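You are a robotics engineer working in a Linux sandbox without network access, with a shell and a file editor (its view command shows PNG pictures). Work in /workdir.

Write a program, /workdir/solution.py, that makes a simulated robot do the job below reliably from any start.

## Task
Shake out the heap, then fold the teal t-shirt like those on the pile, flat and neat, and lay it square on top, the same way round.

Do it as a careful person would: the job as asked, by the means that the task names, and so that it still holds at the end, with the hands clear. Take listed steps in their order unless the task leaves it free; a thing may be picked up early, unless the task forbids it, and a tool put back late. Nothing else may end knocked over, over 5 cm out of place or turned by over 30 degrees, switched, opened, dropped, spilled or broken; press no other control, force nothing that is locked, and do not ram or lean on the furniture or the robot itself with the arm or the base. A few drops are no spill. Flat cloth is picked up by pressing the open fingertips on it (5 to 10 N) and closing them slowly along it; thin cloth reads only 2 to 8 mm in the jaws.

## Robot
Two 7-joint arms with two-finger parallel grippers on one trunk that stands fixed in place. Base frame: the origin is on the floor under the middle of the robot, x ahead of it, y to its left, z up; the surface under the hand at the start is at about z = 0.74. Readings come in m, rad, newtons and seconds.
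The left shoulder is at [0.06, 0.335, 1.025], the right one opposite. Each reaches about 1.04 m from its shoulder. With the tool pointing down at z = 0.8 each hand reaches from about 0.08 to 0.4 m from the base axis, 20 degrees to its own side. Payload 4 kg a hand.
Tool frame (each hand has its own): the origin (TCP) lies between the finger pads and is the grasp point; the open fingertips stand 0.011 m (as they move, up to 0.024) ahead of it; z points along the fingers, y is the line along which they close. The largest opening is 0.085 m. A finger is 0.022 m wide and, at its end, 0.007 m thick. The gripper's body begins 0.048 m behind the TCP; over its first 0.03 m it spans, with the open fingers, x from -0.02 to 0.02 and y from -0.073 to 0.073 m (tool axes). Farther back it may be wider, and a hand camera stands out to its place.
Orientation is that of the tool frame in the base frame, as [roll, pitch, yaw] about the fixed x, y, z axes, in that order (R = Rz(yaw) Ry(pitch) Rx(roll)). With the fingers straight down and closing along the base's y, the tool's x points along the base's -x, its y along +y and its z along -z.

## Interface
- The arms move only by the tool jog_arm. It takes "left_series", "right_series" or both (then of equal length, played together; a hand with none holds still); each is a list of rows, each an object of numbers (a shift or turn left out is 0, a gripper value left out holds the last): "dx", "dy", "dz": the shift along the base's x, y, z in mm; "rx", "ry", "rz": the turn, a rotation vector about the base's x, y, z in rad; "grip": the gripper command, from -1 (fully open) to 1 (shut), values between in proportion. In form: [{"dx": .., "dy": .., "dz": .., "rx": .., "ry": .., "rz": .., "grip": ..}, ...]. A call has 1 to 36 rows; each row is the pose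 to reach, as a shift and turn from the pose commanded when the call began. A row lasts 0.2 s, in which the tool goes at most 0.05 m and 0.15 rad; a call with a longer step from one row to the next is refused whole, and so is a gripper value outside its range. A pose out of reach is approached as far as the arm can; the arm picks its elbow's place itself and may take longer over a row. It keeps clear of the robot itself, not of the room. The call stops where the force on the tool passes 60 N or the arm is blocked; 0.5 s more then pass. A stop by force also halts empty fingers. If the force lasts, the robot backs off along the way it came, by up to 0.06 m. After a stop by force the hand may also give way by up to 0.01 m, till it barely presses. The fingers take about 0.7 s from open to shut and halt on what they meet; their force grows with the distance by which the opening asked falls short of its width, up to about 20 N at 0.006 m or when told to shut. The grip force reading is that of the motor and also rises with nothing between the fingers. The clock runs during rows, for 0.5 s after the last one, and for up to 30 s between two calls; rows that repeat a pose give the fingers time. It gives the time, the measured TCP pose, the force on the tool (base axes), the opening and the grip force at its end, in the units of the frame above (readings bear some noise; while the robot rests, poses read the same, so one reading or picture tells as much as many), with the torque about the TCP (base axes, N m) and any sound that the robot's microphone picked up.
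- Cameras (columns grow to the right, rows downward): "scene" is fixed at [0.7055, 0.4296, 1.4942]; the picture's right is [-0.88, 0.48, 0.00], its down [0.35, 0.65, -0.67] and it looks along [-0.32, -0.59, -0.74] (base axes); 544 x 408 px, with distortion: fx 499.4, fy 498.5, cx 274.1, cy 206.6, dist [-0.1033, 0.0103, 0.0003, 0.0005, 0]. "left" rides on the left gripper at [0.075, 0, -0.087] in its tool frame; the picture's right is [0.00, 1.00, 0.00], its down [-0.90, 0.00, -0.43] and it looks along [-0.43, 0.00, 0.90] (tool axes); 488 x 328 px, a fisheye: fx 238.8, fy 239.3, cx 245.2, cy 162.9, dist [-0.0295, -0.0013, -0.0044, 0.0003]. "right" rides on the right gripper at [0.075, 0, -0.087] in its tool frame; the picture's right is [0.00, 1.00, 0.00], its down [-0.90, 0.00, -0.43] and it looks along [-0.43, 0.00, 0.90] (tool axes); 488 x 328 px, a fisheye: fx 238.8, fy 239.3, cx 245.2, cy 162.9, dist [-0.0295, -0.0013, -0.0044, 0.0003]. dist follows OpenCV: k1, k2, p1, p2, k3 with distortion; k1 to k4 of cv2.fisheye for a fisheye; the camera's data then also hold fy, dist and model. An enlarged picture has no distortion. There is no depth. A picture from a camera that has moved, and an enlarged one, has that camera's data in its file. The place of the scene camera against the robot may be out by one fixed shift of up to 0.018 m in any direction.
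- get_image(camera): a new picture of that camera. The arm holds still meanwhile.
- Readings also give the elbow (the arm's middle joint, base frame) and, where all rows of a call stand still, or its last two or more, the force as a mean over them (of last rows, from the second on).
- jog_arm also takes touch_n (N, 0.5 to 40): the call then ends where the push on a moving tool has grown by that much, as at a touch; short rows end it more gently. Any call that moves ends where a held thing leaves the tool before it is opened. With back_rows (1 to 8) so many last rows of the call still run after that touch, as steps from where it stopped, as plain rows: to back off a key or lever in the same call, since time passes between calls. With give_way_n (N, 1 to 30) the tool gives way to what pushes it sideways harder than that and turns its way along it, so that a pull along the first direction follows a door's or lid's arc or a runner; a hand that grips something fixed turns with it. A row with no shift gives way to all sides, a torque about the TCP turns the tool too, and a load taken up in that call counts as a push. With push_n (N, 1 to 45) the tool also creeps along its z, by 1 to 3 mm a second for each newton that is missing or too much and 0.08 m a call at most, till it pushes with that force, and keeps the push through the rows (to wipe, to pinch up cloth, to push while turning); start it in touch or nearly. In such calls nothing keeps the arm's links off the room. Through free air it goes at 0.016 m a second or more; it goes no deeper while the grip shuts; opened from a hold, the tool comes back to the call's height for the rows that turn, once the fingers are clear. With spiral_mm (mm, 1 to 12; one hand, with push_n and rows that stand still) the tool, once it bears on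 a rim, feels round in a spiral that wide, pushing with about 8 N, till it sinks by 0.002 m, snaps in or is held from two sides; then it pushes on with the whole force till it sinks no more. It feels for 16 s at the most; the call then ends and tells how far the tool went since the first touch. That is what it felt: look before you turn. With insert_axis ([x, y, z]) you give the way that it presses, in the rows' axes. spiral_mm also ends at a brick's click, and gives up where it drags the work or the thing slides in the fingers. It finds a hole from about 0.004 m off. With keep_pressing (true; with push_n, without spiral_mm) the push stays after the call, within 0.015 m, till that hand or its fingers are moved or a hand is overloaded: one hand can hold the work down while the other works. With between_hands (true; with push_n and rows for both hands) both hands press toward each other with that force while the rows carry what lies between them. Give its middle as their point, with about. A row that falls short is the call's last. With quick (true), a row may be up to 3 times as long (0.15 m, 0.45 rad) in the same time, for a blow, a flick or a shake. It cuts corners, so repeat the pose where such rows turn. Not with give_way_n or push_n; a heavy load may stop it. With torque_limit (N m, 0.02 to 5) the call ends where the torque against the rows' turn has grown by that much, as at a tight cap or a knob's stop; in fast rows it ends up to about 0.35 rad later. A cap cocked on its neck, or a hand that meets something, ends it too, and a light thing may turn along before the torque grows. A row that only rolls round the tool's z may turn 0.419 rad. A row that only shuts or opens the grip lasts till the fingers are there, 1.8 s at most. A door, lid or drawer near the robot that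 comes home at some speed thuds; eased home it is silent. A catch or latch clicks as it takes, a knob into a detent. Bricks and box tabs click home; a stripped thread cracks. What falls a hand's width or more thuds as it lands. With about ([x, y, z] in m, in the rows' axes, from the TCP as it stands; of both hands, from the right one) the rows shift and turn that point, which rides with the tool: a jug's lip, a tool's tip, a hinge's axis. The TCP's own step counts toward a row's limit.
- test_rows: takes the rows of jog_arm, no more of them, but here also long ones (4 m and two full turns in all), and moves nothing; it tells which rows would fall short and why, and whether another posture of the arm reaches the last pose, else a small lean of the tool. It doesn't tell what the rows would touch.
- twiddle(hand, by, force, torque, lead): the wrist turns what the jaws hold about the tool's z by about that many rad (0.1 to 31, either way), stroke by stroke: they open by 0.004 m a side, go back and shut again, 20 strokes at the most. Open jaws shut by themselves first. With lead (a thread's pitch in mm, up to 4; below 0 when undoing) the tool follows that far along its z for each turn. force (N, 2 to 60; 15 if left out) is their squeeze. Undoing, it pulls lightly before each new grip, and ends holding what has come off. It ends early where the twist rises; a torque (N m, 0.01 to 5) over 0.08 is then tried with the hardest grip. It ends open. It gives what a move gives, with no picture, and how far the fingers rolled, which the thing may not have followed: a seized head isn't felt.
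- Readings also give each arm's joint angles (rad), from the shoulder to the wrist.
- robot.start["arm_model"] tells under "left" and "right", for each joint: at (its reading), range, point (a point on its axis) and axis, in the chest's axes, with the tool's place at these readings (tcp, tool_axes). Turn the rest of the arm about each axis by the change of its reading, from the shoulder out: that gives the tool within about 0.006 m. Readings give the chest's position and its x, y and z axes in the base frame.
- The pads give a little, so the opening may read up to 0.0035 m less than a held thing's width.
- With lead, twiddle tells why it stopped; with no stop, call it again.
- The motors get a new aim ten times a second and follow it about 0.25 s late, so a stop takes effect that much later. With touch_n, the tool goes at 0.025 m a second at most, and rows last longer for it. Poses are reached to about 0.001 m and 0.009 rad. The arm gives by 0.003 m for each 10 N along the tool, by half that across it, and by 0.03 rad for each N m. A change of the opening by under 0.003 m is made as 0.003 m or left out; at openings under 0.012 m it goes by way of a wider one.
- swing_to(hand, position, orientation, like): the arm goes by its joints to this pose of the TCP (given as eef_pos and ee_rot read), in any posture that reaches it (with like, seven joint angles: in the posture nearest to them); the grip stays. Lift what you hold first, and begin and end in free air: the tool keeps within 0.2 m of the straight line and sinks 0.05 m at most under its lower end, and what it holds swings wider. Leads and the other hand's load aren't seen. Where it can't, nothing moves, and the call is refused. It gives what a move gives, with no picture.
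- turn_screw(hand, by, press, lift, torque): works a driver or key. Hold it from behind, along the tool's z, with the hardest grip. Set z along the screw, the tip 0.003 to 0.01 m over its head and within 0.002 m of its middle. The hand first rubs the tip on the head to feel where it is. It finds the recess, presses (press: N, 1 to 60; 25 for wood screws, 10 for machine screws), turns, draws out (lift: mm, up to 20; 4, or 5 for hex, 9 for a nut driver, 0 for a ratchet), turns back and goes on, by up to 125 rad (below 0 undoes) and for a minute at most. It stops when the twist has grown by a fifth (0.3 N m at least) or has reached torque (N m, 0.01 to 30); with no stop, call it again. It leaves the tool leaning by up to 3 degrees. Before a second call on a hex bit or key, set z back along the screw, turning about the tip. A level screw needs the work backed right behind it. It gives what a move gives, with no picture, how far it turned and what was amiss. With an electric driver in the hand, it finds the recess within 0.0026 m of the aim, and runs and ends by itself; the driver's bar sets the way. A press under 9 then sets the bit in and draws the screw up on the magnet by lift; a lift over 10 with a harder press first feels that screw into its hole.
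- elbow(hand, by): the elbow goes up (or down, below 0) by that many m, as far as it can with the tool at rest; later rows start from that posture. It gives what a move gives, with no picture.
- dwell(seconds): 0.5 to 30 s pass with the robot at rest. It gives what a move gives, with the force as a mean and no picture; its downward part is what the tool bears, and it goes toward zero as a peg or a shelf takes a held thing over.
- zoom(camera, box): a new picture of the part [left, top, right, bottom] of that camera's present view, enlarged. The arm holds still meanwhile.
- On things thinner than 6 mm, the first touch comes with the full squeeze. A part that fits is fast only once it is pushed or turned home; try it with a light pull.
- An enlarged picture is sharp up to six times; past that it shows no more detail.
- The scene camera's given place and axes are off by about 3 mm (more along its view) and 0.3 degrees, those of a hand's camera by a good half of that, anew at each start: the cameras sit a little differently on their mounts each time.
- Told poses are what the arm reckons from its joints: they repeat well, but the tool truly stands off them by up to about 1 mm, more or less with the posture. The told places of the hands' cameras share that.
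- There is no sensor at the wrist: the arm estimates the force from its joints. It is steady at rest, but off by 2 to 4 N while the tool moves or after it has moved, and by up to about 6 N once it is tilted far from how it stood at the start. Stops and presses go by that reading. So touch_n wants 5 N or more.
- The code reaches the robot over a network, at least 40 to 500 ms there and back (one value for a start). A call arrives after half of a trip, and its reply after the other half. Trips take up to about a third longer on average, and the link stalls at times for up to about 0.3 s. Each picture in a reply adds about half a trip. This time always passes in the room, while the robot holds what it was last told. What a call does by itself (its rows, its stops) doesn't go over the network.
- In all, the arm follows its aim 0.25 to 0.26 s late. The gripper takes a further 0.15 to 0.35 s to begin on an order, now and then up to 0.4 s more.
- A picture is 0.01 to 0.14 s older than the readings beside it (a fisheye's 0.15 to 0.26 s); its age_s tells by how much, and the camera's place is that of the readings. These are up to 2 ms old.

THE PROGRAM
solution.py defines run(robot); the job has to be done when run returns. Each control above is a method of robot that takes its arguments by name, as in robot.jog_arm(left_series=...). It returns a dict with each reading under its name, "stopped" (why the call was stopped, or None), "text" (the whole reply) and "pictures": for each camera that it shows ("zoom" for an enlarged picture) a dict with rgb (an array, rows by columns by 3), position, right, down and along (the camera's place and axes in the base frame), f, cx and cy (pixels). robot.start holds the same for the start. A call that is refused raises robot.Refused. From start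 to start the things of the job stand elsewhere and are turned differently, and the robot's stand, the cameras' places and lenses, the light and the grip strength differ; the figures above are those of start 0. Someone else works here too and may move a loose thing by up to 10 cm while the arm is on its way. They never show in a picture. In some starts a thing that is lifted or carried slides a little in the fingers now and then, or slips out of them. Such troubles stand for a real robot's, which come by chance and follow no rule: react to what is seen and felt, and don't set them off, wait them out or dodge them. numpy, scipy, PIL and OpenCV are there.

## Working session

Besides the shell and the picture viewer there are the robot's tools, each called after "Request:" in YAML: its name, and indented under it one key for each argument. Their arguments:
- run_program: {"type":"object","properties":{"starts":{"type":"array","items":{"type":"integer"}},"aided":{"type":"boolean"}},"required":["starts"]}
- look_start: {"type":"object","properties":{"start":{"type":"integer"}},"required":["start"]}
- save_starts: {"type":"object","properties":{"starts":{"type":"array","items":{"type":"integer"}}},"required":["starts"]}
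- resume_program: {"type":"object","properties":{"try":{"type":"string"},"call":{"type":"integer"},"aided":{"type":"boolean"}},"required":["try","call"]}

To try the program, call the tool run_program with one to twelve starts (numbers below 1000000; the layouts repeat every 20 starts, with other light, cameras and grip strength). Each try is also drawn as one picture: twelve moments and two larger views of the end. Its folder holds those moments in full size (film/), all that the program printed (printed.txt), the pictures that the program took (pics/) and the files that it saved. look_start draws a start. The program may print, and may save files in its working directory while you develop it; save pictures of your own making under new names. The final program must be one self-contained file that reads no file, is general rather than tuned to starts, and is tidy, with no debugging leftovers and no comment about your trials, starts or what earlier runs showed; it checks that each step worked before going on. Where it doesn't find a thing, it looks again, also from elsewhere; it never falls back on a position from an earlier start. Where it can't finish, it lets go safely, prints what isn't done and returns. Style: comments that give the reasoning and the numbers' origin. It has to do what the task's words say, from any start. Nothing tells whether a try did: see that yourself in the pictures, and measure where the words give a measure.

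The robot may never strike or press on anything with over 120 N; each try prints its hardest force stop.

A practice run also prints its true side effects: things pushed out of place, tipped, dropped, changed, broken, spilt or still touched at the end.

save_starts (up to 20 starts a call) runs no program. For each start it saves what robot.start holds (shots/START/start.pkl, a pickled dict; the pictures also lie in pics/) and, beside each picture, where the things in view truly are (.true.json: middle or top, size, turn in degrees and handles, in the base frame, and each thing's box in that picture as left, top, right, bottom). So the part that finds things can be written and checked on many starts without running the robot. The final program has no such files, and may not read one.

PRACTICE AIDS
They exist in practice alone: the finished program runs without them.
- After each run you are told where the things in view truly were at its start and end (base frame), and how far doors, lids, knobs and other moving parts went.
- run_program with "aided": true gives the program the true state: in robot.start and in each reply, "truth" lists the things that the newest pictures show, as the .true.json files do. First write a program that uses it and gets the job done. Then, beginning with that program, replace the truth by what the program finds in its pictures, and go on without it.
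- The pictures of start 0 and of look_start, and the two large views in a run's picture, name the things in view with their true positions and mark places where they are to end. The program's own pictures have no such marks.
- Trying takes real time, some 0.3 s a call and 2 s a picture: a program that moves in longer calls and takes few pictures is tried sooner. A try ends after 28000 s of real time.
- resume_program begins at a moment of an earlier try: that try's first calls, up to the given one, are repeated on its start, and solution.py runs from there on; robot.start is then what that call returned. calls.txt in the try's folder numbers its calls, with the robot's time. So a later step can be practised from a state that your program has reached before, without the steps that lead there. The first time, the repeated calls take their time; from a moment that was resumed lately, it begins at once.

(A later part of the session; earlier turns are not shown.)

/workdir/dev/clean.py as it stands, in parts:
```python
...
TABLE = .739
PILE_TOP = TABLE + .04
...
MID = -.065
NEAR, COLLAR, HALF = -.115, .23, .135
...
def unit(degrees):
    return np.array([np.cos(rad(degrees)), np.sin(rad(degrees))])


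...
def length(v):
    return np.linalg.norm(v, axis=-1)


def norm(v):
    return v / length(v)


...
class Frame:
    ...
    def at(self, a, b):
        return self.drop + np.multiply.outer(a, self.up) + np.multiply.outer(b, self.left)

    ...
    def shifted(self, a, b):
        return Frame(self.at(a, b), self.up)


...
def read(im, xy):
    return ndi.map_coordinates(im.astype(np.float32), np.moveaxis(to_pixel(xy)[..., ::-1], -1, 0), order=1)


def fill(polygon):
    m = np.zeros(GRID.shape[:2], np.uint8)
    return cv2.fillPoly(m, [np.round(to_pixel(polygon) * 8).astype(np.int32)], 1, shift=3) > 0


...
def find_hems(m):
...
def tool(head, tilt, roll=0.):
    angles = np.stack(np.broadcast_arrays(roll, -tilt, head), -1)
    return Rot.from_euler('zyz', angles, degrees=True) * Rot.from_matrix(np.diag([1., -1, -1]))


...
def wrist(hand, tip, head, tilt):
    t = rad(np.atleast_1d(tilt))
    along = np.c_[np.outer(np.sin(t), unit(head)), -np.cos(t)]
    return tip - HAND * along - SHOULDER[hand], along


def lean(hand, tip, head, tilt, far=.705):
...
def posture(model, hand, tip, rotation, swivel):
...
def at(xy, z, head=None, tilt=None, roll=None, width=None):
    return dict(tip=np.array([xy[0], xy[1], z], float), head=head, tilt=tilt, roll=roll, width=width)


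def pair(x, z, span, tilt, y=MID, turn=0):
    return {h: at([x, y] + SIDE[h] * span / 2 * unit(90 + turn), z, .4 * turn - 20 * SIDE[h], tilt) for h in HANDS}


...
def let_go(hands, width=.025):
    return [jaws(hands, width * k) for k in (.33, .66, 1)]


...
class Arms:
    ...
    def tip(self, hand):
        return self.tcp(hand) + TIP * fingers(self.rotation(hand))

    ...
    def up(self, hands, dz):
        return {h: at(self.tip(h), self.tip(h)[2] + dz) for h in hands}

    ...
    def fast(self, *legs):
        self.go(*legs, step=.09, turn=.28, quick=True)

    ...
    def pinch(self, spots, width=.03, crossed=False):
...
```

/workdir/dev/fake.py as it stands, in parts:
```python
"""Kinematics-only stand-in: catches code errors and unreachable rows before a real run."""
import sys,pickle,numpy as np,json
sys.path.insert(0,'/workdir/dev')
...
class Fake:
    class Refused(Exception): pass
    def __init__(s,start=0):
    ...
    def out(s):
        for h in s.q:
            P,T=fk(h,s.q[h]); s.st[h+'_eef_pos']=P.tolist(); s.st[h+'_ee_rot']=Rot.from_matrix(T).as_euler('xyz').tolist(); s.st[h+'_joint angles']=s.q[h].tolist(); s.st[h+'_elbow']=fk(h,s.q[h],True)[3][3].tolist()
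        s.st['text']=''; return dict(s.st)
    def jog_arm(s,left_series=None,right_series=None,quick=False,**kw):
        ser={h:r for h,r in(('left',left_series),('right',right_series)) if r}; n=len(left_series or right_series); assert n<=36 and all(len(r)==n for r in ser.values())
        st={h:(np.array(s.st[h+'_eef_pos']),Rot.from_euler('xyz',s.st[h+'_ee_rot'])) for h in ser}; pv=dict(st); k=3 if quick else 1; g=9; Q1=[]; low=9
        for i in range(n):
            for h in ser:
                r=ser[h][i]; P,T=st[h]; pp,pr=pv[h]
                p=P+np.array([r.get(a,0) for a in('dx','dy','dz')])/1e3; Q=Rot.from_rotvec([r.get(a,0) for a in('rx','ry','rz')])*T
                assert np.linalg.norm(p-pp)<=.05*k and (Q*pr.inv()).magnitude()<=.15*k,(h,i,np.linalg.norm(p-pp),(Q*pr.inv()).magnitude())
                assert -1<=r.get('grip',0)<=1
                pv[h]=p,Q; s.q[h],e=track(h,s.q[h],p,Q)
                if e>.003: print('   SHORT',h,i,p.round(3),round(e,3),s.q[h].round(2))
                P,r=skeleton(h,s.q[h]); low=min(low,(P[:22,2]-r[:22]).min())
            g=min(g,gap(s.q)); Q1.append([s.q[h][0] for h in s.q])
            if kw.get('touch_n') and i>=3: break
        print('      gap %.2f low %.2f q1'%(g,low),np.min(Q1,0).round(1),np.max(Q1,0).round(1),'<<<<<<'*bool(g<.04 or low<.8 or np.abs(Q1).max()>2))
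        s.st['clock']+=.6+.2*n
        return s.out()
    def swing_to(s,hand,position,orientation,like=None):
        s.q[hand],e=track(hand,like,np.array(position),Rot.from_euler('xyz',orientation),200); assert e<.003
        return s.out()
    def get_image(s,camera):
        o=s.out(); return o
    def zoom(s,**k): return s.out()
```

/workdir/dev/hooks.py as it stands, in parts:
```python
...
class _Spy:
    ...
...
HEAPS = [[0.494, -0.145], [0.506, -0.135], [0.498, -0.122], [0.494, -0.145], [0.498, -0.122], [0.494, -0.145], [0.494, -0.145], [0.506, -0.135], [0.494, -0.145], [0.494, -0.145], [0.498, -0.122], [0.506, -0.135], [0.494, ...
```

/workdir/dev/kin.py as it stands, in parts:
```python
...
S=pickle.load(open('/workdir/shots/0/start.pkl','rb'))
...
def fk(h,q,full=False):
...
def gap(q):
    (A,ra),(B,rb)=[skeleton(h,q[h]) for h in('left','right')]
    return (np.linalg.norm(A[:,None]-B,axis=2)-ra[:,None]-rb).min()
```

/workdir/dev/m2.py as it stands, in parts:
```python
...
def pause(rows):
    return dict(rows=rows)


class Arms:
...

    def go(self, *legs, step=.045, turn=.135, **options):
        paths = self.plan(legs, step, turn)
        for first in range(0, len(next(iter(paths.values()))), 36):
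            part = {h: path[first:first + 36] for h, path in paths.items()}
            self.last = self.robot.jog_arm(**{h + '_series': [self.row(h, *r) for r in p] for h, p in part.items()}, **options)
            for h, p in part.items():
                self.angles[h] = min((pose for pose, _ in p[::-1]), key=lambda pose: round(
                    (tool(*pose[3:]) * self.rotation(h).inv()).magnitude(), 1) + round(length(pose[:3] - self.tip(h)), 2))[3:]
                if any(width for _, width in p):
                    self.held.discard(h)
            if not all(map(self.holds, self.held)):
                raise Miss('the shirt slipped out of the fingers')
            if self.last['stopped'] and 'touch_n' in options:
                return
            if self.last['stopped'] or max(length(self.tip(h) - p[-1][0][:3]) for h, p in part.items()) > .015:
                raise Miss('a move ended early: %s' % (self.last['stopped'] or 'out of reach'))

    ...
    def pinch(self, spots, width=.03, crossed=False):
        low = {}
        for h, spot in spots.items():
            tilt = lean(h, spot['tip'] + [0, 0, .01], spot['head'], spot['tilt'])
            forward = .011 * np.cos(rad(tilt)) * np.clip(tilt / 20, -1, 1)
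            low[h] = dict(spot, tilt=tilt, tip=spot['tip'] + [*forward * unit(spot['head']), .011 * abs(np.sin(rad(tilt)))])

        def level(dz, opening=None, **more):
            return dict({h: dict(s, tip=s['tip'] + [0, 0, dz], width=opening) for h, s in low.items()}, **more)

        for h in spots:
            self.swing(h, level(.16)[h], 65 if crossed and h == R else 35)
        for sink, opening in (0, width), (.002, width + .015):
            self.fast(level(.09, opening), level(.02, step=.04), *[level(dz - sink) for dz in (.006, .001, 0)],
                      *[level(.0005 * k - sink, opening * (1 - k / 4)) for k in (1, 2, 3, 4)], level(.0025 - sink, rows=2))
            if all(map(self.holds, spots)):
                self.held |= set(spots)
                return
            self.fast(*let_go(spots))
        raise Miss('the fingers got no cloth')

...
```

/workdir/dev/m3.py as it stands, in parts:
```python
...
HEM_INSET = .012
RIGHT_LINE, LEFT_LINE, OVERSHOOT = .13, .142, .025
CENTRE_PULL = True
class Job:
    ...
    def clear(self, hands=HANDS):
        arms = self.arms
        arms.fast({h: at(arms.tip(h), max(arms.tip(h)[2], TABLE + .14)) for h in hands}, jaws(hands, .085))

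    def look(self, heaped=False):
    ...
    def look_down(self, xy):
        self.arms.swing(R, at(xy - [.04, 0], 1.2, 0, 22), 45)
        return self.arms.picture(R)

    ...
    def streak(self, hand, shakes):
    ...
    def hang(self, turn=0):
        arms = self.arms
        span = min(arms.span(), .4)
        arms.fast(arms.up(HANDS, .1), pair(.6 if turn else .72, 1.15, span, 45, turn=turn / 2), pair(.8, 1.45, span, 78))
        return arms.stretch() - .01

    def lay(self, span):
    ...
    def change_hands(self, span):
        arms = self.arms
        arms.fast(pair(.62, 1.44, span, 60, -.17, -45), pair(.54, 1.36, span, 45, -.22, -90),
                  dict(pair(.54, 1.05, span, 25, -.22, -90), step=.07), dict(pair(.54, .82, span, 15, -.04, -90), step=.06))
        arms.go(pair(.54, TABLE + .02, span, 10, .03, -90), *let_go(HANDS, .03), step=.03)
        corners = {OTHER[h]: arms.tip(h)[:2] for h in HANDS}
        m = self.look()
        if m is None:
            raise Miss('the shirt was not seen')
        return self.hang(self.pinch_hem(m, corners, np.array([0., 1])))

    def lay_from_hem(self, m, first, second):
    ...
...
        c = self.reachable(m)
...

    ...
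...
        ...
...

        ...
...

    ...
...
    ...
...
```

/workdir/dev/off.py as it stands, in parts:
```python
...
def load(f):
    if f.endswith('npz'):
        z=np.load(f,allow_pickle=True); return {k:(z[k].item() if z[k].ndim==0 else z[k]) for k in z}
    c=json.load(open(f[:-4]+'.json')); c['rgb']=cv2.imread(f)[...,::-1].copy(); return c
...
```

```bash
                      for cam in self.cams for d, _ in find_drops(top_view(cam, TABLE + .006)))
        corners = {L: first, R: second} if face_up else {L: second, R: first}
        crossed = norm(corners[L] - corners[R])[1] < -.1
        if crossed:
            corners = {h: corners[OTHER[h]] for h in HANDS}
        span = self.hang(self.pinch_hem(m, corners, -across(norm(second - first))))
        if crossed and span < .5:
            span = self.change_hands(span)
        self.lay(span)

    def lay_from_tips(self, m):
        c = self.reachable(m)
        ends = [c[np.argmin(length(c - end - [-.02, .03 * SIDE[h]]))] for end, h in zip(self.ends, HANDS)]
        beyond = c[c[:, 0] > min(ends[0][0] + .17, c[:, 0].max() - .05)]
        tips = max(((end, beyond[np.argmax(length(beyond - end))]) for end in ends), key=lambda p: length(p[0] - p[1]))
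        self.pinch_tips(m, dict(zip(HANDS, sorted(tips, key=lambda p: -p[1]))), .018)
        self.lay(self.hang())

    def flat_frame(self, m):
        frame = self.shirt_frame()
        if frame is None or abs(frame.yaw) > 25:
            return None
        frame = collar_frame(m, frame)
        b = np.linspace(-.15, .15, 31)
        top, bottom = edge(m, frame.at(0, b), frame.up), edge(m, frame.at(0, b), -frame.up)
        a = np.linspace(-.36, .13, 15)
        sides = np.array([edge(m, frame.at(a, 0), s * frame.left) for s in (1, -1)])
        self.note('flat', top.max(), top.min(), bottom.min(), bottom.max(), sides.min(1), sides.max(1))
        if abs(top.max() - COLLAR) < .02 and top.min() > .175 and bottom.min() > .385 and sides.min() > .185:
            return frame

    def spread(self):
        for _ in range(8):
            m = self.look(heaped=self.ends is None)
            if m is None:
                raise Miss('the shirt was not found')
            frame = self.flat_frame(m)
            if frame:
                return m, frame
            hems = find_hems(m)
            if hems:
                self.lay_from_hem(m, *min(hems, key=lambda hem: hem[0] - .1 * (hem[1][0] + hem[2][0]))[1:])
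            elif self.ends and area(m) > .11:
                self.lay_from_tips(m)
            else:
                self.shake_out(m)
                self.lay(self.hang())
        raise Miss('the shirt did not come to lie flat')

    # ---- folding

    def halve(self, m, frame):
        arms, pile = self.arms, self.pile
        hem = -np.median(edge(m, frame.at(0, np.linspace(-.18, .18, 13)), -frame.up))
        line = np.clip((hem + COLLAR - .02) / 2, NEAR - .008, NEAR + .012)
        self.note('halve', hem, line)
        arms.pinch({h: at(frame.at(line, .203 * SIDE[h]), TABLE, frame.yaw, 0, -90 * SIDE[h]) for h in HANDS})
        edge_middle = pile.at(NEAR, 0)
        x = edge_middle[0] + (MID - edge_middle[1]) * pile.left[0] / pile.left[1]
        goal = Frame(np.array([np.clip(x, .27 + .2 * abs(pile.up[1]), .38), MID]), pile.up)

        def ridge(a, z, tilt):
            return {h: at(goal.at(a, .204 * SIDE[h]), TABLE + z, goal.yaw, tilt, -90 * SIDE[h]) for h in HANDS}

        arms.go(arms.up(HANDS, .03), ridge(.4, .375, 15), pause(3), step=.035)
        arms.go(ridge(.355, .33, 10), ridge(.035, .045, -10), ridge(0, .015, -10), *let_go(HANDS), step=.03)

    def fold_right(self):
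        arms = self.arms
        m = self.look()
        frame = self.shirt_frame(TABLE + .012)
        if m is None or frame is None:
            raise Miss('the halved shirt was not seen')
        self.note('half', frame.yaw, collar_frame(m, frame).yaw)
        frame = Frame(frame.drop, norm(frame.up + collar_frame(m, frame).up))
        self.find_pile()
        b = np.array([-RIGHT_LINE, 0, LEFT_LINE])
        near, far = -edge(m, frame.at(0, b), -frame.up), edge(m, frame.at(0, b), frame.up)
        self.note('half edges', near, far, [edge(m, frame.at(np.array([-.09, 0, .1]), 0), s * frame.left) for s in (1, -1)])
        self.rows = {L: near + .022, R: np.minimum(far, .21) - .035}
        self.goal = goal = self.pile.shifted((NEAR - near.mean()) / 2, 0)
        a = {h: self.rows[h][0] for h in HANDS}
        arms.pinch({R: at(frame.at(a[R], -RIGHT_LINE), TABLE + .001, frame.yaw, 0),
                    L: at(frame.at(a[L], -RIGHT_LINE), TABLE + .001, -78, 20)}, crossed=True)
        a[L] += .007

        def ridge(f, b, z, tilt, **more):
            return dict({L: at(f.at(a[L], b), z, -78, tilt), R: at(f.at(a[R], b), z, f.yaw, 0)}, **more)

        end = -RIGHT_LINE - OVERSHOOT
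        stop = next(b for b in np.arange(end, .3, .002) if length(wrist(L, np.r_[goal.at(a[L], b), PILE_TOP + .03], -78, 66)[0]) < .718)
        self.note('stop', stop - end)
        arms.go(ridge(frame, .01 - RIGHT_LINE, TABLE + .04, 20), ridge(frame, .17 - RIGHT_LINE, TABLE + .23, 20), pause(2), step=.035)
        self.on_pile = True
        arms.go(ridge(goal, .26, PILE_TOP + .05, 30), ridge(goal, .15, PILE_TOP + .03, 35),
                ridge(goal, stop, PILE_TOP + .028, 45, far=.722), step=.025)
        if CENTRE_PULL:
            arms.go(*let_go(HANDS))
        else:
            arms.go(*let_go([L]))
            arms.go({R: at(goal.at(a[R], end), PILE_TOP + .02)}, *let_go([R]), step=.02)
        self.clear()
        arms.swing(L, VIEW[L], 55)

    def frame_on_pile(self):
        self.clear([R])
        self.cams = [self.look_down(self.pile.at(.055, 0))]
        found = find_prints(top_view(self.cams[0], PILE_TOP + .014))
        if not found:
            raise Miss('the print does not show on the pile')
        return max(found, key=lambda f: f.drop[1])

    def square_up(self):
        arms, goal = self.arms, self.goal.shifted(0, -OVERSHOOT)
        for pulls_left in 3, 2, 1, 0:
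            frame = self.frame_on_pile()
            along, sideways = frame.local(goal.at(.065, 0)) - np.array([.065, 0])
            turn = rad(wrap(goal.yaw - frame.yaw))
            self.note('square', along, sideways, np.degrees(turn))
            if not pulls_left or -sideways + .12 * abs(turn) < .014:
                return frame
            a = np.clip(.065 + (.018 * turn - .14 * along) / min(sideways, -.005), self.rows[L][0] + .01, self.rows[R][0])
            b = .025 - RIGHT_LINE
            arms.pinch({R: at(frame.at(a, b), PILE_TOP + .001, frame.yaw, 0)}, .026)
            arms.go(arms.up([R], .012), {R: at(goal.at(a, b - .004), PILE_TOP + .016, goal.yaw)}, *let_go([R], .02), step=.015)

    def fold_left(self, frame):
        arms, goal = self.arms, self.goal
        a = {h: self.rows[h][2] for h in HANDS}
        arms.pinch({R: at(frame.at(a[R], LEFT_LINE), PILE_TOP + .001, frame.yaw, 0),
                    L: at(frame.at(a[L], LEFT_LINE), PILE_TOP + .001, -76, 30)}, crossed=True)
        a[L] += .007

        def ridge(f, b, z, tilt):
            return {L: at(f.at(a[L], b), PILE_TOP + z, -76, tilt), R: at(f.at(a[R], b), PILE_TOP + z, f.yaw, 0), 'far': .72}

        back = next(d for d in np.arange(.17, 0, -.002) if length(np.r_[frame.at(a[L], LEFT_LINE - d), PILE_TOP + .22] - SHOULDER[L]) < 1.04)
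        self.note('back', back)
        arms.go(ridge(frame, LEFT_LINE - .01, .04, 35), ridge(frame, LEFT_LINE - back, .22, 50), pause(2), step=.03)
        arms.go(ridge(frame, LEFT_LINE - back + .015, .18, 50), ridge(goal, HALF - .04, .06, 45), ridge(goal, HALF - .005, .03, 45),
                *let_go(HANDS), step=.022)
        self.clear()
        arms.swing(L, VIEW[L], 55)

    def note(self, *things):
        pass

    def recover(self):
        arms = self.arms
        arms.held.clear()
        for h in HANDS:
            if arms.holds(h) and arms.tip(h)[2] > TABLE + .1:
                arms.fast(jaws([OTHER[h]], .085, 4))
                arms.swing(OTHER[h], VIEW[OTHER[h]], 55)
                arms.fast({h: at([.55, MID], max(arms.tip(h)[2], 1.05), -25 * SIDE[h], 30)}, {h: at([.5, MID], TABLE + .14, None, 10)})
                break
        arms.fast(jaws(HANDS, .04, 4))
        self.ends = None


def run(robot):
    job = Job(robot)
    for attempt in range(3):
        try:
            job.halve(*job.spread())
            job.fold_right()
            job.fold_left(job.square_up())
            job.frame_on_pile()
            return
        except (Miss, robot.Refused) as problem:
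            print('not done:', problem)
            job.recover()
            if job.on_pile:
                return
E
cat > dev/hooks.py <<'E'


# ======== practice hooks (not part of the final program)
import time, json, sys
_T0 = time.time(); _N = [0]; _LOG = open('log.txt', 'w')
def _f(v): return str(np.round(np.asarray(v, float)).astype(int).tolist()).replace(' ', '')
def _log(*a): print(*a, file=_LOG, flush=True)
def _say(*a): print(*a, flush=True); _log(*a)
class _Spy:
    def __init__(s, r): s.r = r; s.start = r.start; s.Refused = r.Refused; s.tee = None; s.last = r.start
    def __getattr__(s, name):
        def call(**k):
            _N[0] += 1; fr = sys._getframe(1); names = []
            while fr and len(names) < 4:
                if fr.f_code.co_name not in ('go', 'fast', '<listcomp>', '<dictcomp>'): names.append(fr.f_code.co_name)
                fr = fr.f_back
            res = getattr(s.r, name)(**k)
            if 'left_eef_pos' in res: s.last = res
            if name in ('jog_arm', 'swing_to'):
                extra = [l[:170] for l in res['text'].split('\n') if l and not l.startswith(('clock', 'left_', 'right_', 'chest', 'truth', 'left joints', 'right joints')) and 'stops so far' not in l]
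                _log(_N[0], name[:5], '<'.join(names[:2]), 't=%.0f/%.0f' % (res['clock'], time.time() - _T0), *['%s%s w%.1f F%.0f q%.1f,%.1f' % (h[0], _f(np.array(res[h + '_eef_pos']) * 1e3), res[h + '_width'] * 1e3, res[h + '_contact_force'][2], res[h + '_joint angles'][0], res[h + '_joint angles'][6]) for h in HANDS], extra or '')
            for t in res.get('truth') or []:
                if 'neck' in t and name == 'get_image': s.tee = t; json.dump(t, open('truth%03d.json' % _N[0], 'w'))
            return res
        return call
_J = [None]; _IM = [None, '']
def _mark(ps):
    if _IM[0] is None: return
    for p in ps: cv2.circle(_IM[0], tuple(np.round(to_pixel(np.asarray(p[:2]))).astype(int).tolist()), 5, (255, 0, 0), 2)
    cv2.imwrite(_IM[1], _IM[0][..., ::-1])
_mask0 = cloth_mask
def cloth_mask(cams, pile, heaped=False):
    m = _mask0(cams, pile, heaped); v = [top_view(c, TABLE + .004) for c in cams]
    im = v[-1] if len(v) == 1 else np.where((v[1].sum(-1) < 150)[..., None] & (tealness(v[1]) < .04)[..., None], v[0], v[1])
    _IM[0] = np.clip(im * 1.15, 0, 255).astype(np.uint8).copy(); _IM[1] = 'look%03d.png' % _N[0]
    if m is not None:
        cv2.polylines(_IM[0], [to_pixel(outline(m)).round().astype(np.int32)], True, (255, 0, 255)); np.savez_compressed('mask%03d.npz' % _N[0], m=m)
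    _mark([]); t = _J[0].arms.robot.tee
    if t: _log('   TRUE', _f(np.array(t['own_corners'] + [t['neck']])[:, :2] * 1e3), t['lies_open'])
    return m
_pinch0 = Arms.pinch
def _pinch(s, spots, *a, **k):
    if not _J[0].on_pile: _mark([v['tip'] for v in spots.values()])
    return _pinch0(s, spots, *a, **k)
Arms.pinch = _pinch
_stretch0 = Arms.stretch
def _stretch(s):
    d = _stretch0(s); _log('  span %.3f' % d); _STORY.append('%.0f' % (d * 1e3)); return d
Arms.stretch = _stretch
_STORY = []
def _note(s, tag, *things): _log('  ', tag, *[_f(np.asarray(t) * (1e3 if np.max(np.abs(t)) < .7 else 1)) for t in things])
Job.note = _note
def _told(name):
    f0 = getattr(Job, name)
    def f(s, *a, **k):
        _STORY.append('%s@%d' % (name, _N[0])); _log('==', name); return f0(s, *a, **k)
    setattr(Job, name, f)
for _n in 'shake_out lay_from_hem change_hands lay_from_tips halve fold_right square_up fold_left recover'.split(): _told(_n)
_fop0 = Job.frame_on_pile
def _fop(s):
    try: return _fop0(s)
    finally:
        cam = s.cams[0]; c = project(cam, np.r_[s.pile.at(.055, 0), PILE_TOP]); x, y = int(c[0]), int(np.clip(c[1], 135, 193))
        z = s.arms.robot.zoom(camera='right', box=[x - 135, y - 135, x + 135, y + 135])['pictures']['zoom']
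        A, B = np.meshgrid(np.arange(.295, -.185, -.001), np.arange(.26, -.22, -.001), indexing='ij')
        uv = project(z, np.dstack([s.pile.at(A, B), np.full_like(A, PILE_TOP + .01)])); im = cv2.remap(z['rgb'], uv[..., 0], uv[..., 1], cv2.INTER_LINEAR)
        im = np.clip(im * (190 / np.median(im[:20].reshape(-1, 3), axis=0)), 0, 255).astype(np.uint8)
        for a in COLLAR, NEAR:
            for b in HALF, -HALF: cv2.drawMarker(im, (int((.26 - b) * 1e3), int((.295 - a) * 1e3)), (255, 0, 0), cv2.MARKER_CROSS, 9)
        cv2.imwrite('pile%03d.png' % _N[0], im[..., ::-1]); t = s.arms.robot.tee
        if t: _log('   TRUE', _f(np.array(s.pile.local(np.array(t['own_corners'] + [t['neck']])[:, :2])).T * 1e3), _f(np.array(s.pile.local(np.array(t['corners'])[:, :2])).T * 1e3), t['top_z'])
Job.frame_on_pile = _fop
_init0 = Job.__init__
def _init(s, r): _J[0] = s; _init0(s, r)
Job.__init__ = _init
_look0 = Job.look
def _look(s, *a, **k):
    if time.time() - _T0 > LIMIT: raise SystemExit
    return _look0(s, *a, **k)
Job.look = _look
_run0 = run
def run(robot):
    layout = None
    for t in robot.start.get('truth') or []:
        if 'neck' in t: layout = int(np.argmin(length(np.array(HEAPS) - t['centre'][:2])))
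    globals().update(VARIANTS.get(layout, {})); _say('variant', layout, VARIANTS.get(layout))
    try: _run0(_Spy(robot))
    except SystemExit: _say('time limit')
    finally: _say(*_STORY, 'calls', _N[0], 'real %.0f' % (time.time() - _T0))
E
python3 - <<'E'
import json
H=[[t for t in json.load(open(f'/workdir/shots/{s}/pics/000_scene.true.json'))['things'] if 'neck' in t][0]['centre'][:2] for s in range(20)]
print(H); open('/workdir/dev/hooks.py','a').write('HEAPS = %s\n'%H)
E
cat > dev/mk.sh <<'E'
cd /workdir; cat dev/m1.py dev/m2.py dev/m3.py > dev/clean.py; cat dev/clean.py dev/hooks.py dev/variants.py > solution.py
E
echo 'LIMIT=2400; VARIANTS={}' > dev/variants.py; sh dev/mk.sh
cat > dev/off.py <<'E'
import sys,json,glob,pickle; sys.path.insert(0,'/workdir/dev')
for _f in 'm1','m2','m3': exec(open(f'/workdir/dev/{_f}.py').read())
from sheet import sheet
def load(f):
    if f.endswith('npz'):
        z=np.load(f,allow_pickle=True); return {k:(z[k].item() if z[k].ndim==0 else z[k]) for k in z}
    c=json.load(open(f[:-4]+'.json')); c['rgb']=cv2.imread(f)[...,::-1].copy(); return c
def u8(im): return np.clip(im,0,255).astype(np.uint8).copy()
def px(p): return tuple(np.round(to_pixel(np.asarray(p))).astype(int).tolist())
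E
python3 - <<'E'
exec(open('/workdir/dev/off.py').read())
import time
for s in range(20):
    c=pickle.load(open(f'/workdir/shots/{s}/start.pkl','rb'))['pictures']['right']; t=time.time()
    print(s,[(f.at(.055,0).round(3).tolist(),round(float(f.yaw),1)) for f in find_prints(top_view(c,PILE_TOP))],round(time.time()-t,2),end='; ')
ims=[]
for d in ['007_start0','007_start10','007_start12','007_start18','009_start10','011_start10','012_start10','013_start10','014_start10']:
    fs=sorted(glob.glob(f'/workdir/runs/{d}/pics/*_left.png'))
    pile=None
    for f in fs:
        n=int(f.split('/')[-1][:3]); g=f.replace('%03d_left'%n,'%03d_right'%(n+1))
        if not glob.glob(g): continue
        cams=[load(f),load(g)]
        if min(c['position'][2] for c in cams)<1.4 or max(c['along'][2] for c in cams)>-.95: continue
        if pile is None: pile=min(find_prints(top_view(cams[1],PILE_TOP)),key=lambda f:f.drop[1])
        m=cloth_mask(cams,pile); im=u8(top_view(cams[1],TABLE))
        if m is None or area(m)<.11: continue
        cv2.polylines(im,[to_pixel(outline(m)).round().astype(np.int32)],True,(255,0,255))
        for sc,a,b in find_hems(m):
            cv2.line(im,px(a),px(b),(255,0,0),2); cv2.putText(im,'%.0f'%(sc*1e3),px((a+b)/2),0,.8,(255,255,0),2)
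            o=-across(norm(b-a))
            for c,sd in((a,norm(a-b)),(b,norm(b-a))): cv2.circle(im,px(corner_spot(m,c,o,sd,.012)),5,(255,255,0),2)
        ims.append((d[:3]+d[9:]+'/%d %.2f'%(n,area(m)),im[30:480,20:440]))
sheet(ims,8,190,204)
E
```

```text
[[0.494, -0.145], [0.506, -0.135], [0.498, -0.122], [0.494, -0.145], [0.498, -0.122], [0.494, -0.145], [0.494, -0.145], [0.506, -0.135], [0.494, -0.145], [0.494, -0.145], [0.498, -0.122], [0.506, -0.135], [0.494, -0.145], [0.506, -0.135], [0.498, -0.122], [0.494, -0.145], [0.494, -0.145], [0.498, -0.122], [0.502, -0.158], [0.498, -0.122]]
0 [([0.448, -0.599], 4.1)] 0.27; 1 [([0.439, -0.629], 9.4)] 0.19; 2 [([0.428, -0.55], -1.0)] 0.16; 3 [([0.452, -0.549], 14.8)] 0.26; 4 [([0.44, -0.539], -2.2)] 0.23; 5 [([0.447, -0.536], 6.6)] 0.17; 6 [([0.437, -0.574], -6.8)] 0.29; 7 [([0.448, -0.5], -1.6)] 0.32; 8 [([0.454, -0.504], 16.6)] 0.18; 9 [([0.449, -0.535], -5.6)] 0.2; 10 [([0.442, -0.632], -6.3)] 0.25; 11 [([0.431, -0.647], 1.9)] 0.26; 12 [([0.449, -0.648], -12.5)] 0.19; 13 [([0.418, -0.574], -2.9)] 0.22; 14 [([0.426, -0.613], 14.4)] 0.13; 15 [([0.459, -0.518], 8.9)] 0.2; 16 [([0.443, -0.614], 9.7)] 0.2; 17 [([0.455, -0.624], 9.4)] 0.21; 18 [([0.445, -0.639], 9.9)] 0.25; 19 [([0.426, -0.618], 4.9)] 0.2; 
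```

View /workdir/pics/t.png

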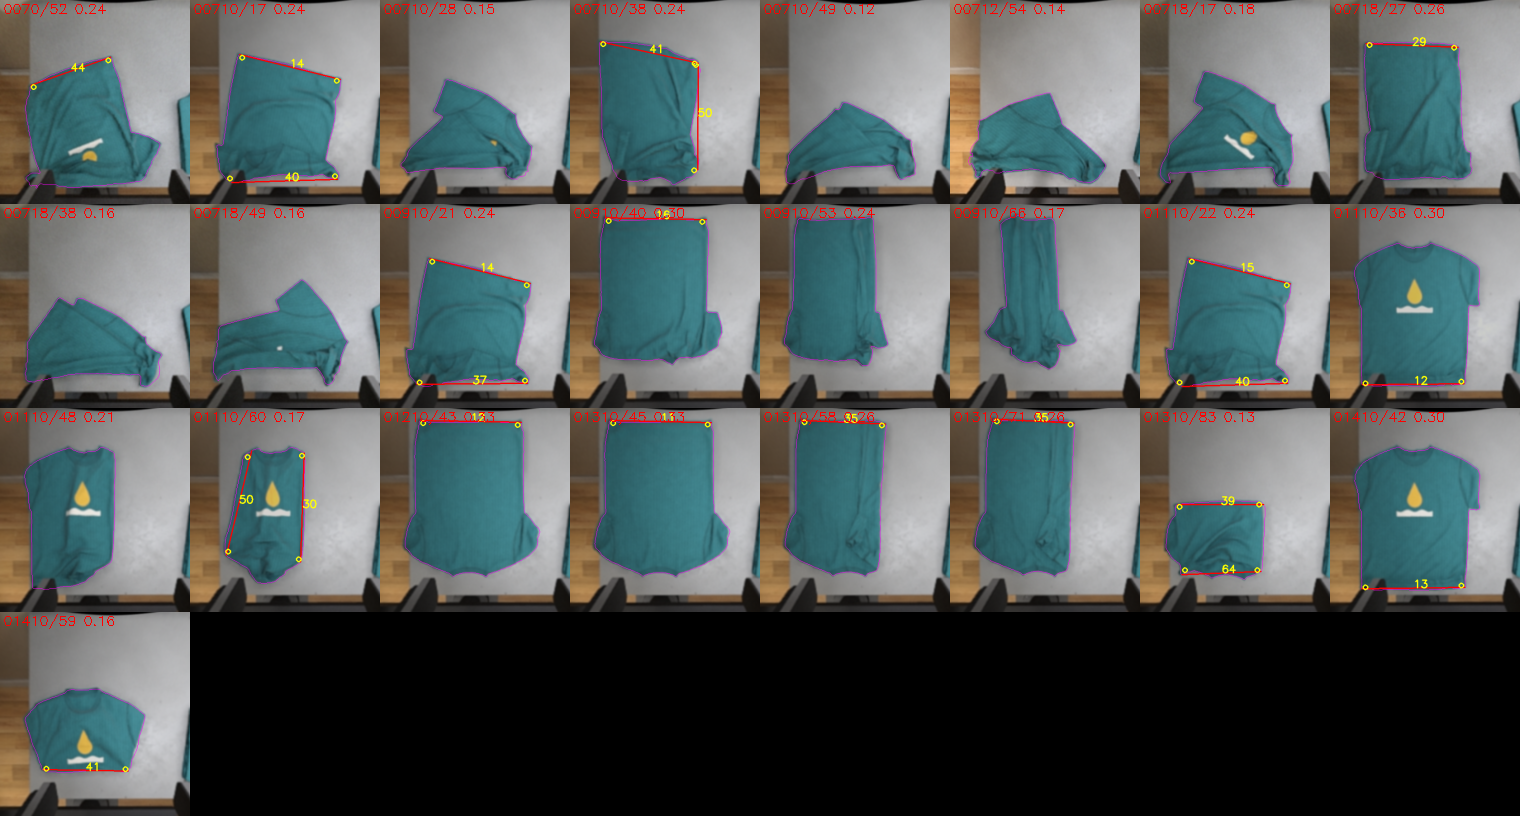

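```bash
cd /workdir; python3 - <<'E'
import re,pickle
p='/workdir/dev/hooks.py'; s=open(p).read()
s=s[:s.index('HEAPS = ')]
H=[[round(v,4) for v in pickle.load(open(f'/workdir/shots/{k}/start.pkl','rb'))['right_eef_pos']] for k in range(20)]
print(H[:4])
s=s.replace("""    layout = None
    for t in robot.start.get('truth') or []:
        if 'neck' in t: layout = int(np.argmin(length(np.array(HEAPS) - t['centre'][:2])))
""","""    layout = int(np.argmin(length(np.array(STARTS) - robot.start['right_eef_pos'])))
""")+'STARTS = %s\n'%H
open(p,'w').write(s)
p='/workdir/dev/m3.py'; s=open(p).read()
s=s.replace("pair(.6 if turn else .72, 1.15","pair(.72 - .12 * abs(turn) / 90, 1.15"); open(p,'w').write(s)
p='/workdir/dev/fake.py'; s=open(p).read()
s=s.replace("                pv[h]=p,Q;","                if 'grip' in r: s.st[h+'_width']=max(.003,(1-r['grip'])*.0425)\n                pv[h]=p,Q;")
s=s.replace("if kw.get('touch_n') and i>=3: break","if kw.get('touch_n') and np.linalg.norm(fk('left',s.q['left'])[0]-fk('right',s.q['right'])[0])>s.span: break")
s=s.replace("        print('      gap %.2f low %.2f q1'%(g,low),np.min(Q1,0).round(1),np.max(Q1,0).round(1),'<<<<<<'*bool(g<.04 or low<.8 or np.abs(Q1).max()>2))",
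"        if g<.06 or low<.8 or np.abs(Q1).max()>2 or max(abs(q[6]) for q in s.q.values())>2.7: print('   ',[f.name for f in traceback.extract_stack()[-6:-1] if f.name not in('go','fast','<module>')],'gap %.2f low %.2f q1'%(g,low),np.min(Q1,0).round(1),np.max(Q1,0).round(1),[q[6].round(1) for q in s.q.values()])\n        s.st['stopped']='touch' if kw.get('touch_n') else None")
s=s.replace("import sys,pickle","import traceback,sys,pickle").replace("    class Refused","    span=.45\n    class Refused")
s=s.replace("assert e<.003\n","assert e<.003\n        if gap(s.q)<.06: print('    swing gap %.2f'%gap(s.q),[f.name for f in traceback.extract_stack()[-5:-2]])\n")
s=s.replace("o=s.out(); return o","o=s.out(); return o")
open(p,'w').write(s)
E
cat > dev/dry.py <<'E'
import sys; sys.path.insert(0,'/workdir/dev')
import fake
exec(open('/workdir/dev/clean.py').read())
def shape(f,pts): return fill(np.array([f.at(a,b) for a,b in pts]+[f.at(a,-b) for a,b in pts[::-1]]))
FLAT=[(-.44,.228),(-.05,.228),(-.05,.28),(.13,.28),(.2,.135),(.23,.07),(.214,0)]; HALVED=[(-.12,.2),(.0,.24),(.13,.28),(.2,.135),(.23,.07),(.214,0)]
M=[None]; F=[None]
cloth_mask=lambda *a,**k:M[0]
Job.shirt_frame=lambda s,z=0:F[0]
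def new(x=.445,y=-.64,yaw=0):
    j=Job(fake.Fake()); j.pile=Frame(np.array([x,y])-.055*unit(yaw),unit(yaw)); j.find_pile=lambda:j.look_down(j.pile.at(.055,0)); j.look(); return j
def attempt(name,f):
    print(name)
    try: f()
    except Miss as e: print('   MISS',e)
if 'u' in sys.argv[1]:
    j=new(); r=j.arms.robot
    for h,tip in((R,[.72,.0]),(L,[.72,-.14]),(R,[.78,.05])):
        if not j.arms.held: j.arms.pinch({h:at([.45,-.2],TABLE,0,0)})
        M[0]=fill(np.array([tip,np.array(tip)-[.1,.08],[.35,-.1],np.array(tip)-[.1,-.08]])); attempt('streak '+h,lambda:j.streak(h,1))
        if tip[0]<.75: j.arms.fast(*let_go([h],.06),j.arms.up([h],.12))
    for sp in .75,.45:
        r.span=sp; attempt('lay',lambda:j.lay(j.hang())); 
        M[0]=fill(np.array([[.27,.17],[.75,.05],[.6,-.2],[.27,-.33]])); j.look(); attempt('tips',lambda:j.lay_from_tips(M[0])); j.look()
        j.arms.pinch({L:at([.3,.1],TABLE,0,0),R:at([.7,-.2],TABLE,0,0)})
    j=new(); 
    for drop,yaw,face in([.45,-.06],170,0),([.48,-.06],190,1),([.68,-.06],0,0),([.55,-.25],-80,0):
        find_drops=lambda im:[(fill(np.array([[.6,0],[.65,0],[.6,.05]])),0)]*face
        top_view=lambda *a:None
        M[0]=m=shape(Frame(np.array(drop),unit(yaw)),FLAT); hem=min(find_hems(m),key=lambda h:h[0]); j.look()
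        M[0]=fill(np.array([[.3,.04],[.78,.04],[.78,-.25],[.3,-.25]])); attempt('hem %d'%yaw,lambda:j.lay_from_hem(m,*hem[1:]))
if 'f' in sys.argv[1]:
    for pile in (.445,-.64,10),(.449,-.648,-12.5),(.454,-.504,16.6),(.418,-.5,-16):
        j=new(*pile); j.note=lambda *a:print('    ',a) if a[0] in('stop','back') else 0
        F[0]=f=Frame(np.array([.68,-.06]),unit(2)); attempt('halve %s'%(pile,),lambda:j.halve(shape(f,FLAT),f))
        F[0]=f=Frame((j.arms.tip(L)+j.arms.tip(R))[:2]/2+.115*j.pile.up,j.pile.up); M[0]=shape(f,HALVED); attempt('right',j.fold_right)
        seq=[j.goal.shifted(0,.12),j.goal.shifted(0,-.025)]
        def fop(): j.clear([R]); j.look_down(j.pile.at(.055,0)); return seq.pop(0)
        j.frame_on_pile=fop; attempt('left',lambda:j.fold_left(j.square_up())); print('  clock',j.arms.last['clock'])
E
sh dev/mk.sh; mkdir -p /tmp/w; cd /tmp/w; python3 /workdir/dev/dry.py uf 2>&1 | cut -c1-200 | head -120
```

```text
[[0.4423, -0.1257, 1.0549], [0.4416, -0.1288, 1.1021], [0.4248, -0.1774, 1.1186], [0.4199, -0.1877, 1.0909]]
    ['new', 'look', 'clear'] gap 0.23 low 0.97 q1 [0.1 0. ] [0.1 0. ] [np.float64(2.7), np.float64(2.4)]
streak right
streak left
streak right
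lay
tips
lay
tips
    ['new', 'look', 'clear'] gap 0.23 low 0.97 q1 [0.1 0. ] [0.1 0. ] [np.float64(2.7), np.float64(2.4)]
hem 170
hem 190
hem 0
    ['<lambda>', 'lay_from_hem', 'change_hands'] gap 0.20 low 0.92 q1 [-0.3 -2.4] [ 0.4 -1. ] [np.float64(0.4), np.float64(-1.2)]
hem -80
    ['new', 'look', 'clear'] gap 0.23 low 0.97 q1 [0.1 0. ] [0.1 0. ] [np.float64(2.7), np.float64(2.4)]
halve (0.445, -0.64, 10)
right
     ('stop', np.float64(0.16800000000000015))
    ['attempt', 'fold_right'] gap 0.04 low 0.83 q1 [ 0.1 -0.8] [1.3 0.3] [np.float64(-0.1), np.float64(0.3)]
left
    swing gap 0.02 ['<lambda>', 'fold_left', 'pinch']
    ['<lambda>', 'fold_left', 'pinch'] gap 0.03 low 0.86 q1 [ 1.2 -1. ] [ 1.2 -0.9] [np.float64(-0.3), np.float64(-0.3)]
     ('back', np.float64(0.12599999999999997))
    ['attempt', '<lambda>', 'fold_left'] gap 0.03 low 0.88 q1 [ 1.2 -1. ] [ 1.3 -0.9] [np.float64(-0.4), np.float64(0.3)]
    ['attempt', '<lambda>', 'fold_left'] gap 0.03 low 0.87 q1 [ 1.3 -0.9] [ 1.3 -0.8] [np.float64(-0.2), np.float64(-0.1)]
    ['<lambda>', 'fold_left', 'clear'] gap 0.04 low 0.94 q1 [ 1.3 -0.8] [ 1.3 -0.8] [np.float64(-0.2), np.float64(0.0)]
  clock 48.199999999999996
    ['new', 'look', 'clear'] gap 0.23 low 0.97 q1 [0.1 0. ] [0.1 0. ] [np.float64(2.7), np.float64(2.4)]
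halve (0.449, -0.648, -12.5)
right
     ('stop', np.float64(0.1180000000000001))
left
     ('back', np.float64(0.17))
    ['attempt', '<lambda>', 'fold_left'] gap 0.01 low 0.88 q1 [ 1.1 -1. ] [ 1.3 -0.9] [np.float64(-0.3), np.float64(0.2)]
    ['attempt', '<lambda>', 'fold_left'] gap 0.02 low 0.87 q1 [ 1.1 -1. ] [ 1.3 -0.8] [np.float64(-0.0), np.float64(-0.3)]
  clock 48.800000000000004
    ['new', 'look', 'clear'] gap 0.23 low 0.97 q1 [0.1 0. ] [0.1 0. ] [np.float64(2.7), np.float64(2.4)]
halve (0.454, -0.504, 16.6)
right
     ('stop', np.float64(0.05600000000000005))
left
    swing gap 0.03 ['<lambda>', 'fold_left', 'pinch']
    ['<lambda>', 'fold_left', 'pinch'] gap 0.05 low 0.87 q1 [ 1.1 -0.8] [ 1.1 -0.7] [np.float64(-0.3), np.float64(-0.5)]
     ('back', np.float64(0.17))
    ['attempt', '<lambda>', 'fold_left'] gap 0.04 low 0.89 q1 [ 1.1 -0.8] [ 1.2 -0.7] [np.float64(-0.1), np.float64(0.2)]
    ['attempt', '<lambda>', 'fold_left'] gap 0.04 low 0.87 q1 [ 1.2 -0.8] [ 1.2 -0.5] [np.float64(-0.2), np.float64(-0.3)]
  clock 49.2
    ['new', 'look', 'clear'] gap 0.23 low 0.97 q1 [0.1 0. ] [0.1 0. ] [np.float64(2.7), np.float64(2.4)]
halve (0.418, -0.5, -16)
right
     ('stop', np.float64(0.0))
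    ['attempt', 'fold_right'] gap 0.01 low 0.87 q1 [ 0.1 -1. ] [1.4 0. ] [np.float64(-0.0), np.float64(0.0)]
    ['attempt', 'fold_right'] gap 0.01 low 0.87 q1 [ 1.4 -1. ] [ 1.4 -1. ] [np.float64(-0.0), np.float64(0.0)]
    ['attempt', 'fold_right', 'clear'] gap 0.00 low 0.93 q1 [ 1.4 -1. ] [ 1.4 -1. ] [np.float64(-0.0), np.float64(0.1)]
left
     ('back', np.float64(0.17))
    ['attempt', '<lambda>', 'fold_left'] gap 0.04 low 0.89 q1 [ 1. -1.] [ 1.2 -0.8] [np.float64(-0.4), np.float64(-0.3)]
    ['attempt', '<lambda>', 'fold_left'] gap 0.05 low 0.87 q1 [ 1.1 -1. ] [ 1.2 -0.6] [np.float64(-0.1), np.float64(-0.6)]
  clock 48.6
```

```bash
cd /tmp/w; cat > /workdir/dev/sw.py <<'E'
import sys; sys.path.insert(0,'/workdir/dev')
import kin
exec(open('/workdir/dev/clean.py').read())
M=kin.S['arm_model']
def q(h,g,sw,far=.72):
    t=lean(h,g['tip'],g['head'],g['tilt'],far); return posture(M[h],h,g['tip'],tool(g['head'],t,g['roll'] or 0),sw)
def gap(gl,gr,sl,sr): return kin.gap({L:q(L,gl,sl),R:q(R,gr,sr)})
for pile in (.445,-.64,10),(.449,-.648,-12.5),(.454,-.504,16.6),(.418,-.5,-16):
    p=Frame(np.array(pile[:2])-.055*unit(pile[2]),unit(pile[2]))
    e=p.at(NEAR,0); x=np.clip(e[0]+(MID-e[1])*p.left[0]/p.left[1],.27+.2*abs(p.up[1]),.38); f=Frame(np.array([x,MID])+.115*p.up,p.up)
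    stop=next(b for b in np.arange(-.155,.3,.002) if length(wrist(L,np.r_[p.at(-.09,b),PILE_TOP+.03],-78,66)[0])<.718)
    keys=[(f,-.13,TABLE,20),(f,-.13,TABLE,40),(f,.04,TABLE+.23,20),(f,.04,TABLE+.23,45),(p,.2,PILE_TOP+.03,35),(p,stop,PILE_TOP+.03,45),(p,.117,PILE_TOP,30),(p,.117,PILE_TOP,50),(p,.117,PILE_TOP+.16,50),(p,0,PILE_TOP+.22,50),(p,0,PILE_TOP+.15,50)]
    print(pile)
    for sr in 20,35,50,65,80:
        print('  ',sr,' '.join('%5.2f'%gap(at(k.at(-.09,b),z,-77,t),at(k.at(.17,b),z,k.yaw,0),35,sr) for k,b,z,t in keys))
E
python3 /workdir/dev/sw.py
```

```text
(0.445, -0.64, 10)
   20  0.16  0.17  0.14  0.17  0.05  0.08  0.03  0.07  0.03  0.02  0.04
   35  0.16  0.17  0.14  0.17  0.05  0.08  0.04  0.07  0.04  0.02  0.04
   50  0.16  0.17  0.14  0.17  0.06  0.08  0.04  0.07  0.04  0.03  0.05
   65  0.16  0.17  0.14  0.17  0.06  0.08  0.04  0.07  0.04  0.02  0.05
   80  0.16  0.17  0.13  0.17  0.05  0.08  0.04  0.07  0.03  0.02  0.04
(0.449, -0.648, -12.5)
   20  0.16  0.18  0.14  0.18  0.12  0.08  0.07  0.13  0.08  0.01  0.03
   35  0.16  0.18  0.15  0.19  0.13  0.08  0.08  0.13  0.08  0.02  0.03
   50  0.16  0.18  0.15  0.19  0.14  0.08  0.09  0.13  0.09  0.02  0.04
   65  0.16  0.18  0.14  0.19  0.14  0.08  0.09  0.13  0.08  0.02  0.04
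   80  0.16  0.18  0.14  0.19  0.13  0.08  0.09  0.13  0.07  0.01  0.04
(0.454, -0.504, 16.6)
   20  0.13  0.16  0.10  0.14  0.10  0.11  0.06  0.12  0.07  0.03  0.05
   35  0.15  0.16  0.10  0.14  0.10  0.11  0.07  0.12  0.07  0.04  0.06
   50  0.15  0.16  0.10  0.14  0.10  0.12  0.07  0.12  0.07  0.04  0.06
   65  0.16  0.16  0.10  0.14  0.10  0.11  0.07  0.12  0.05  0.04  0.06
   80  0.16  0.16  0.09  0.14  0.08  0.10  0.07  0.11  0.03  0.01  0.04
(0.418, -0.5, -16)
   20  0.16  0.18  0.16  0.19  0.18  0.01  0.14  0.18  0.12  0.06  0.07
   35  0.16  0.18  0.16  0.19  0.18  0.01  0.14  0.18  0.12  0.06  0.08
   50  0.16  0.18  0.16  0.19  0.18  0.01  0.15  0.18  0.12  0.06  0.08
   65  0.16  0.18  0.16  0.19  0.18  0.02  0.15  0.17  0.12  0.06  0.08
   80  0.16  0.18  0.16  0.19  0.17  0.02  0.15  0.16  0.11  0.05  0.06
```

```bash
cd /workdir; python3 - <<'E'
p='/workdir/dev/m3.py'; s=open(p).read()
s=s.replace("""pair(.62, 1.44, span, 60, -.17, -45), pair(.54, 1.36, span, 45, -.22, -90),
                  dict(pair(.54, 1.05, span, 25, -.22, -90), step=.07), dict(pair(.54, .82, span, 15, -.04, -90), step=.06))
        arms.go(pair(.54, TABLE + .02, span, 10, .03, -90)""","""pair(.7, 1.44, span, 65, -.12, -45), pair(.6, 1.36, span, 45, -.15, -90),
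                  dict(pair(.58, 1.03, span, 15, -.15, -90), step=.07), dict(pair(.57, .82, span, 10, .02, -90), step=.06))
        arms.go(pair(.57, TABLE + .02, span, 10, .09, -90)""")
s=s.replace("far=.722), step=.025)","far=.722), step=.025, short=.08)")
s=s.replace("pause(2), step=.03)\n        arms.go(ridge(frame, LEFT_LINE - back + .015","pause(2), step=.03, short=.1)\n        arms.go(ridge(frame, LEFT_LINE - back + .015")
open(p,'w').write(s)
p='/workdir/dev/m2.py'; s=open(p).read()
s=s.replace("turn=.135, **options)","turn=.135, short=.015, **options)").replace("for h, p in part.items()) > .015:","for h, p in part.items()) > short:").replace("65 if crossed","50 if crossed")
open(p,'w').write(s)
p='/workdir/dev/dry.py'; s=open(p).read()
s=s.replace("[[.3,.04],[.78,.04],[.78,-.25],[.3,-.25]]","[[.33,.1],[.81,.1],[.81,-.2],[.33,-.2]]"); open(p,'w').write(s)
E
cat > dev/variants.py <<'E'
LIMIT = 2700
VARIANTS = {0: dict(HEM_INSET=.012), 1: dict(HEM_INSET=.018), 2: dict(HEM_INSET=.008), 3: dict(HEM_INSET=.012), 4: dict(HEM_INSET=.018),
            7: dict(HEM_INSET=.012), 8: dict(HEM_INSET=.008), 10: dict(HEM_INSET=.012, CENTRE_PULL=False), 11: dict(HEM_INSET=.012),
            12: dict(HEM_INSET=.018), 17: dict(HEM_INSET=.012, CENTRE_PULL=False), 18: dict(HEM_INSET=.008)}
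E
sh dev/mk.sh; cd /tmp/w; python3 /workdir/dev/dry.py u 2>&1 | cut -c1-200 | head -40; python3 -c "exec(open('/workdir/solution.py').read())"
```

```text
    ['new', 'look', 'clear'] gap 0.23 low 0.97 q1 [0.1 0. ] [0.1 0. ] [np.float64(2.7), np.float64(2.4)]
streak right
streak left
streak right
lay
tips
lay
tips
    ['new', 'look', 'clear'] gap 0.23 low 0.97 q1 [0.1 0. ] [0.1 0. ] [np.float64(2.7), np.float64(2.4)]
hem 170
hem 190
    ['lay_from_hem', 'change_hands', 'hang'] gap 0.22 low 0.88 q1 [-2.6 -0.5] [0.2 0.3] [np.float64(0.6), np.float64(0.4)]
    ['lay_from_hem', 'change_hands', 'hang', 'stretch'] gap 0.37 low 0.97 q1 [-2.6 -0.5] [-2.6 -0.5] [np.float64(0.7), np.float64(0.5)]
    ['<lambda>', 'lay_from_hem', 'lay'] gap 0.32 low 0.97 q1 [-2.9 -0.8] [-1.5 -0.3] [np.float64(0.6), np.float64(0.1)]
hem 0
    ['<lambda>', 'lay_from_hem', 'change_hands'] gap 0.17 low 0.92 q1 [-0.3 -2.1] [ 0.2 -0.9] [np.float64(0.5), np.float64(-1.1)]
    ['lay_from_hem', 'change_hands', 'hang'] gap 0.22 low 0.88 q1 [-2.6 -0.5] [0.2 0.3] [np.float64(0.6), np.float64(0.4)]
    ['lay_from_hem', 'change_hands', 'hang', 'stretch'] gap 0.37 low 0.97 q1 [-2.6 -0.5] [-2.6 -0.5] [np.float64(0.7), np.float64(0.5)]
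    ['<lambda>', 'lay_from_hem', 'lay'] gap 0.32 low 0.97 q1 [-2.9 -0.8] [-1.5 -0.3] [np.float64(0.6), np.float64(0.1)]
hem -80
    ['lay_from_hem', 'change_hands', 'hang'] gap 0.22 low 0.88 q1 [-2.6 -0.5] [0.2 0.3] [np.float64(0.6), np.float64(0.4)]
    ['lay_from_hem', 'change_hands', 'hang', 'stretch'] gap 0.37 low 0.97 q1 [-2.6 -0.5] [-2.6 -0.5] [np.float64(0.7), np.float64(0.5)]
    ['<lambda>', 'lay_from_hem', 'lay'] gap 0.32 low 0.97 q1 [-2.9 -0.8] [-1.5 -0.3] [np.float64(0.6), np.float64(0.1)]
```

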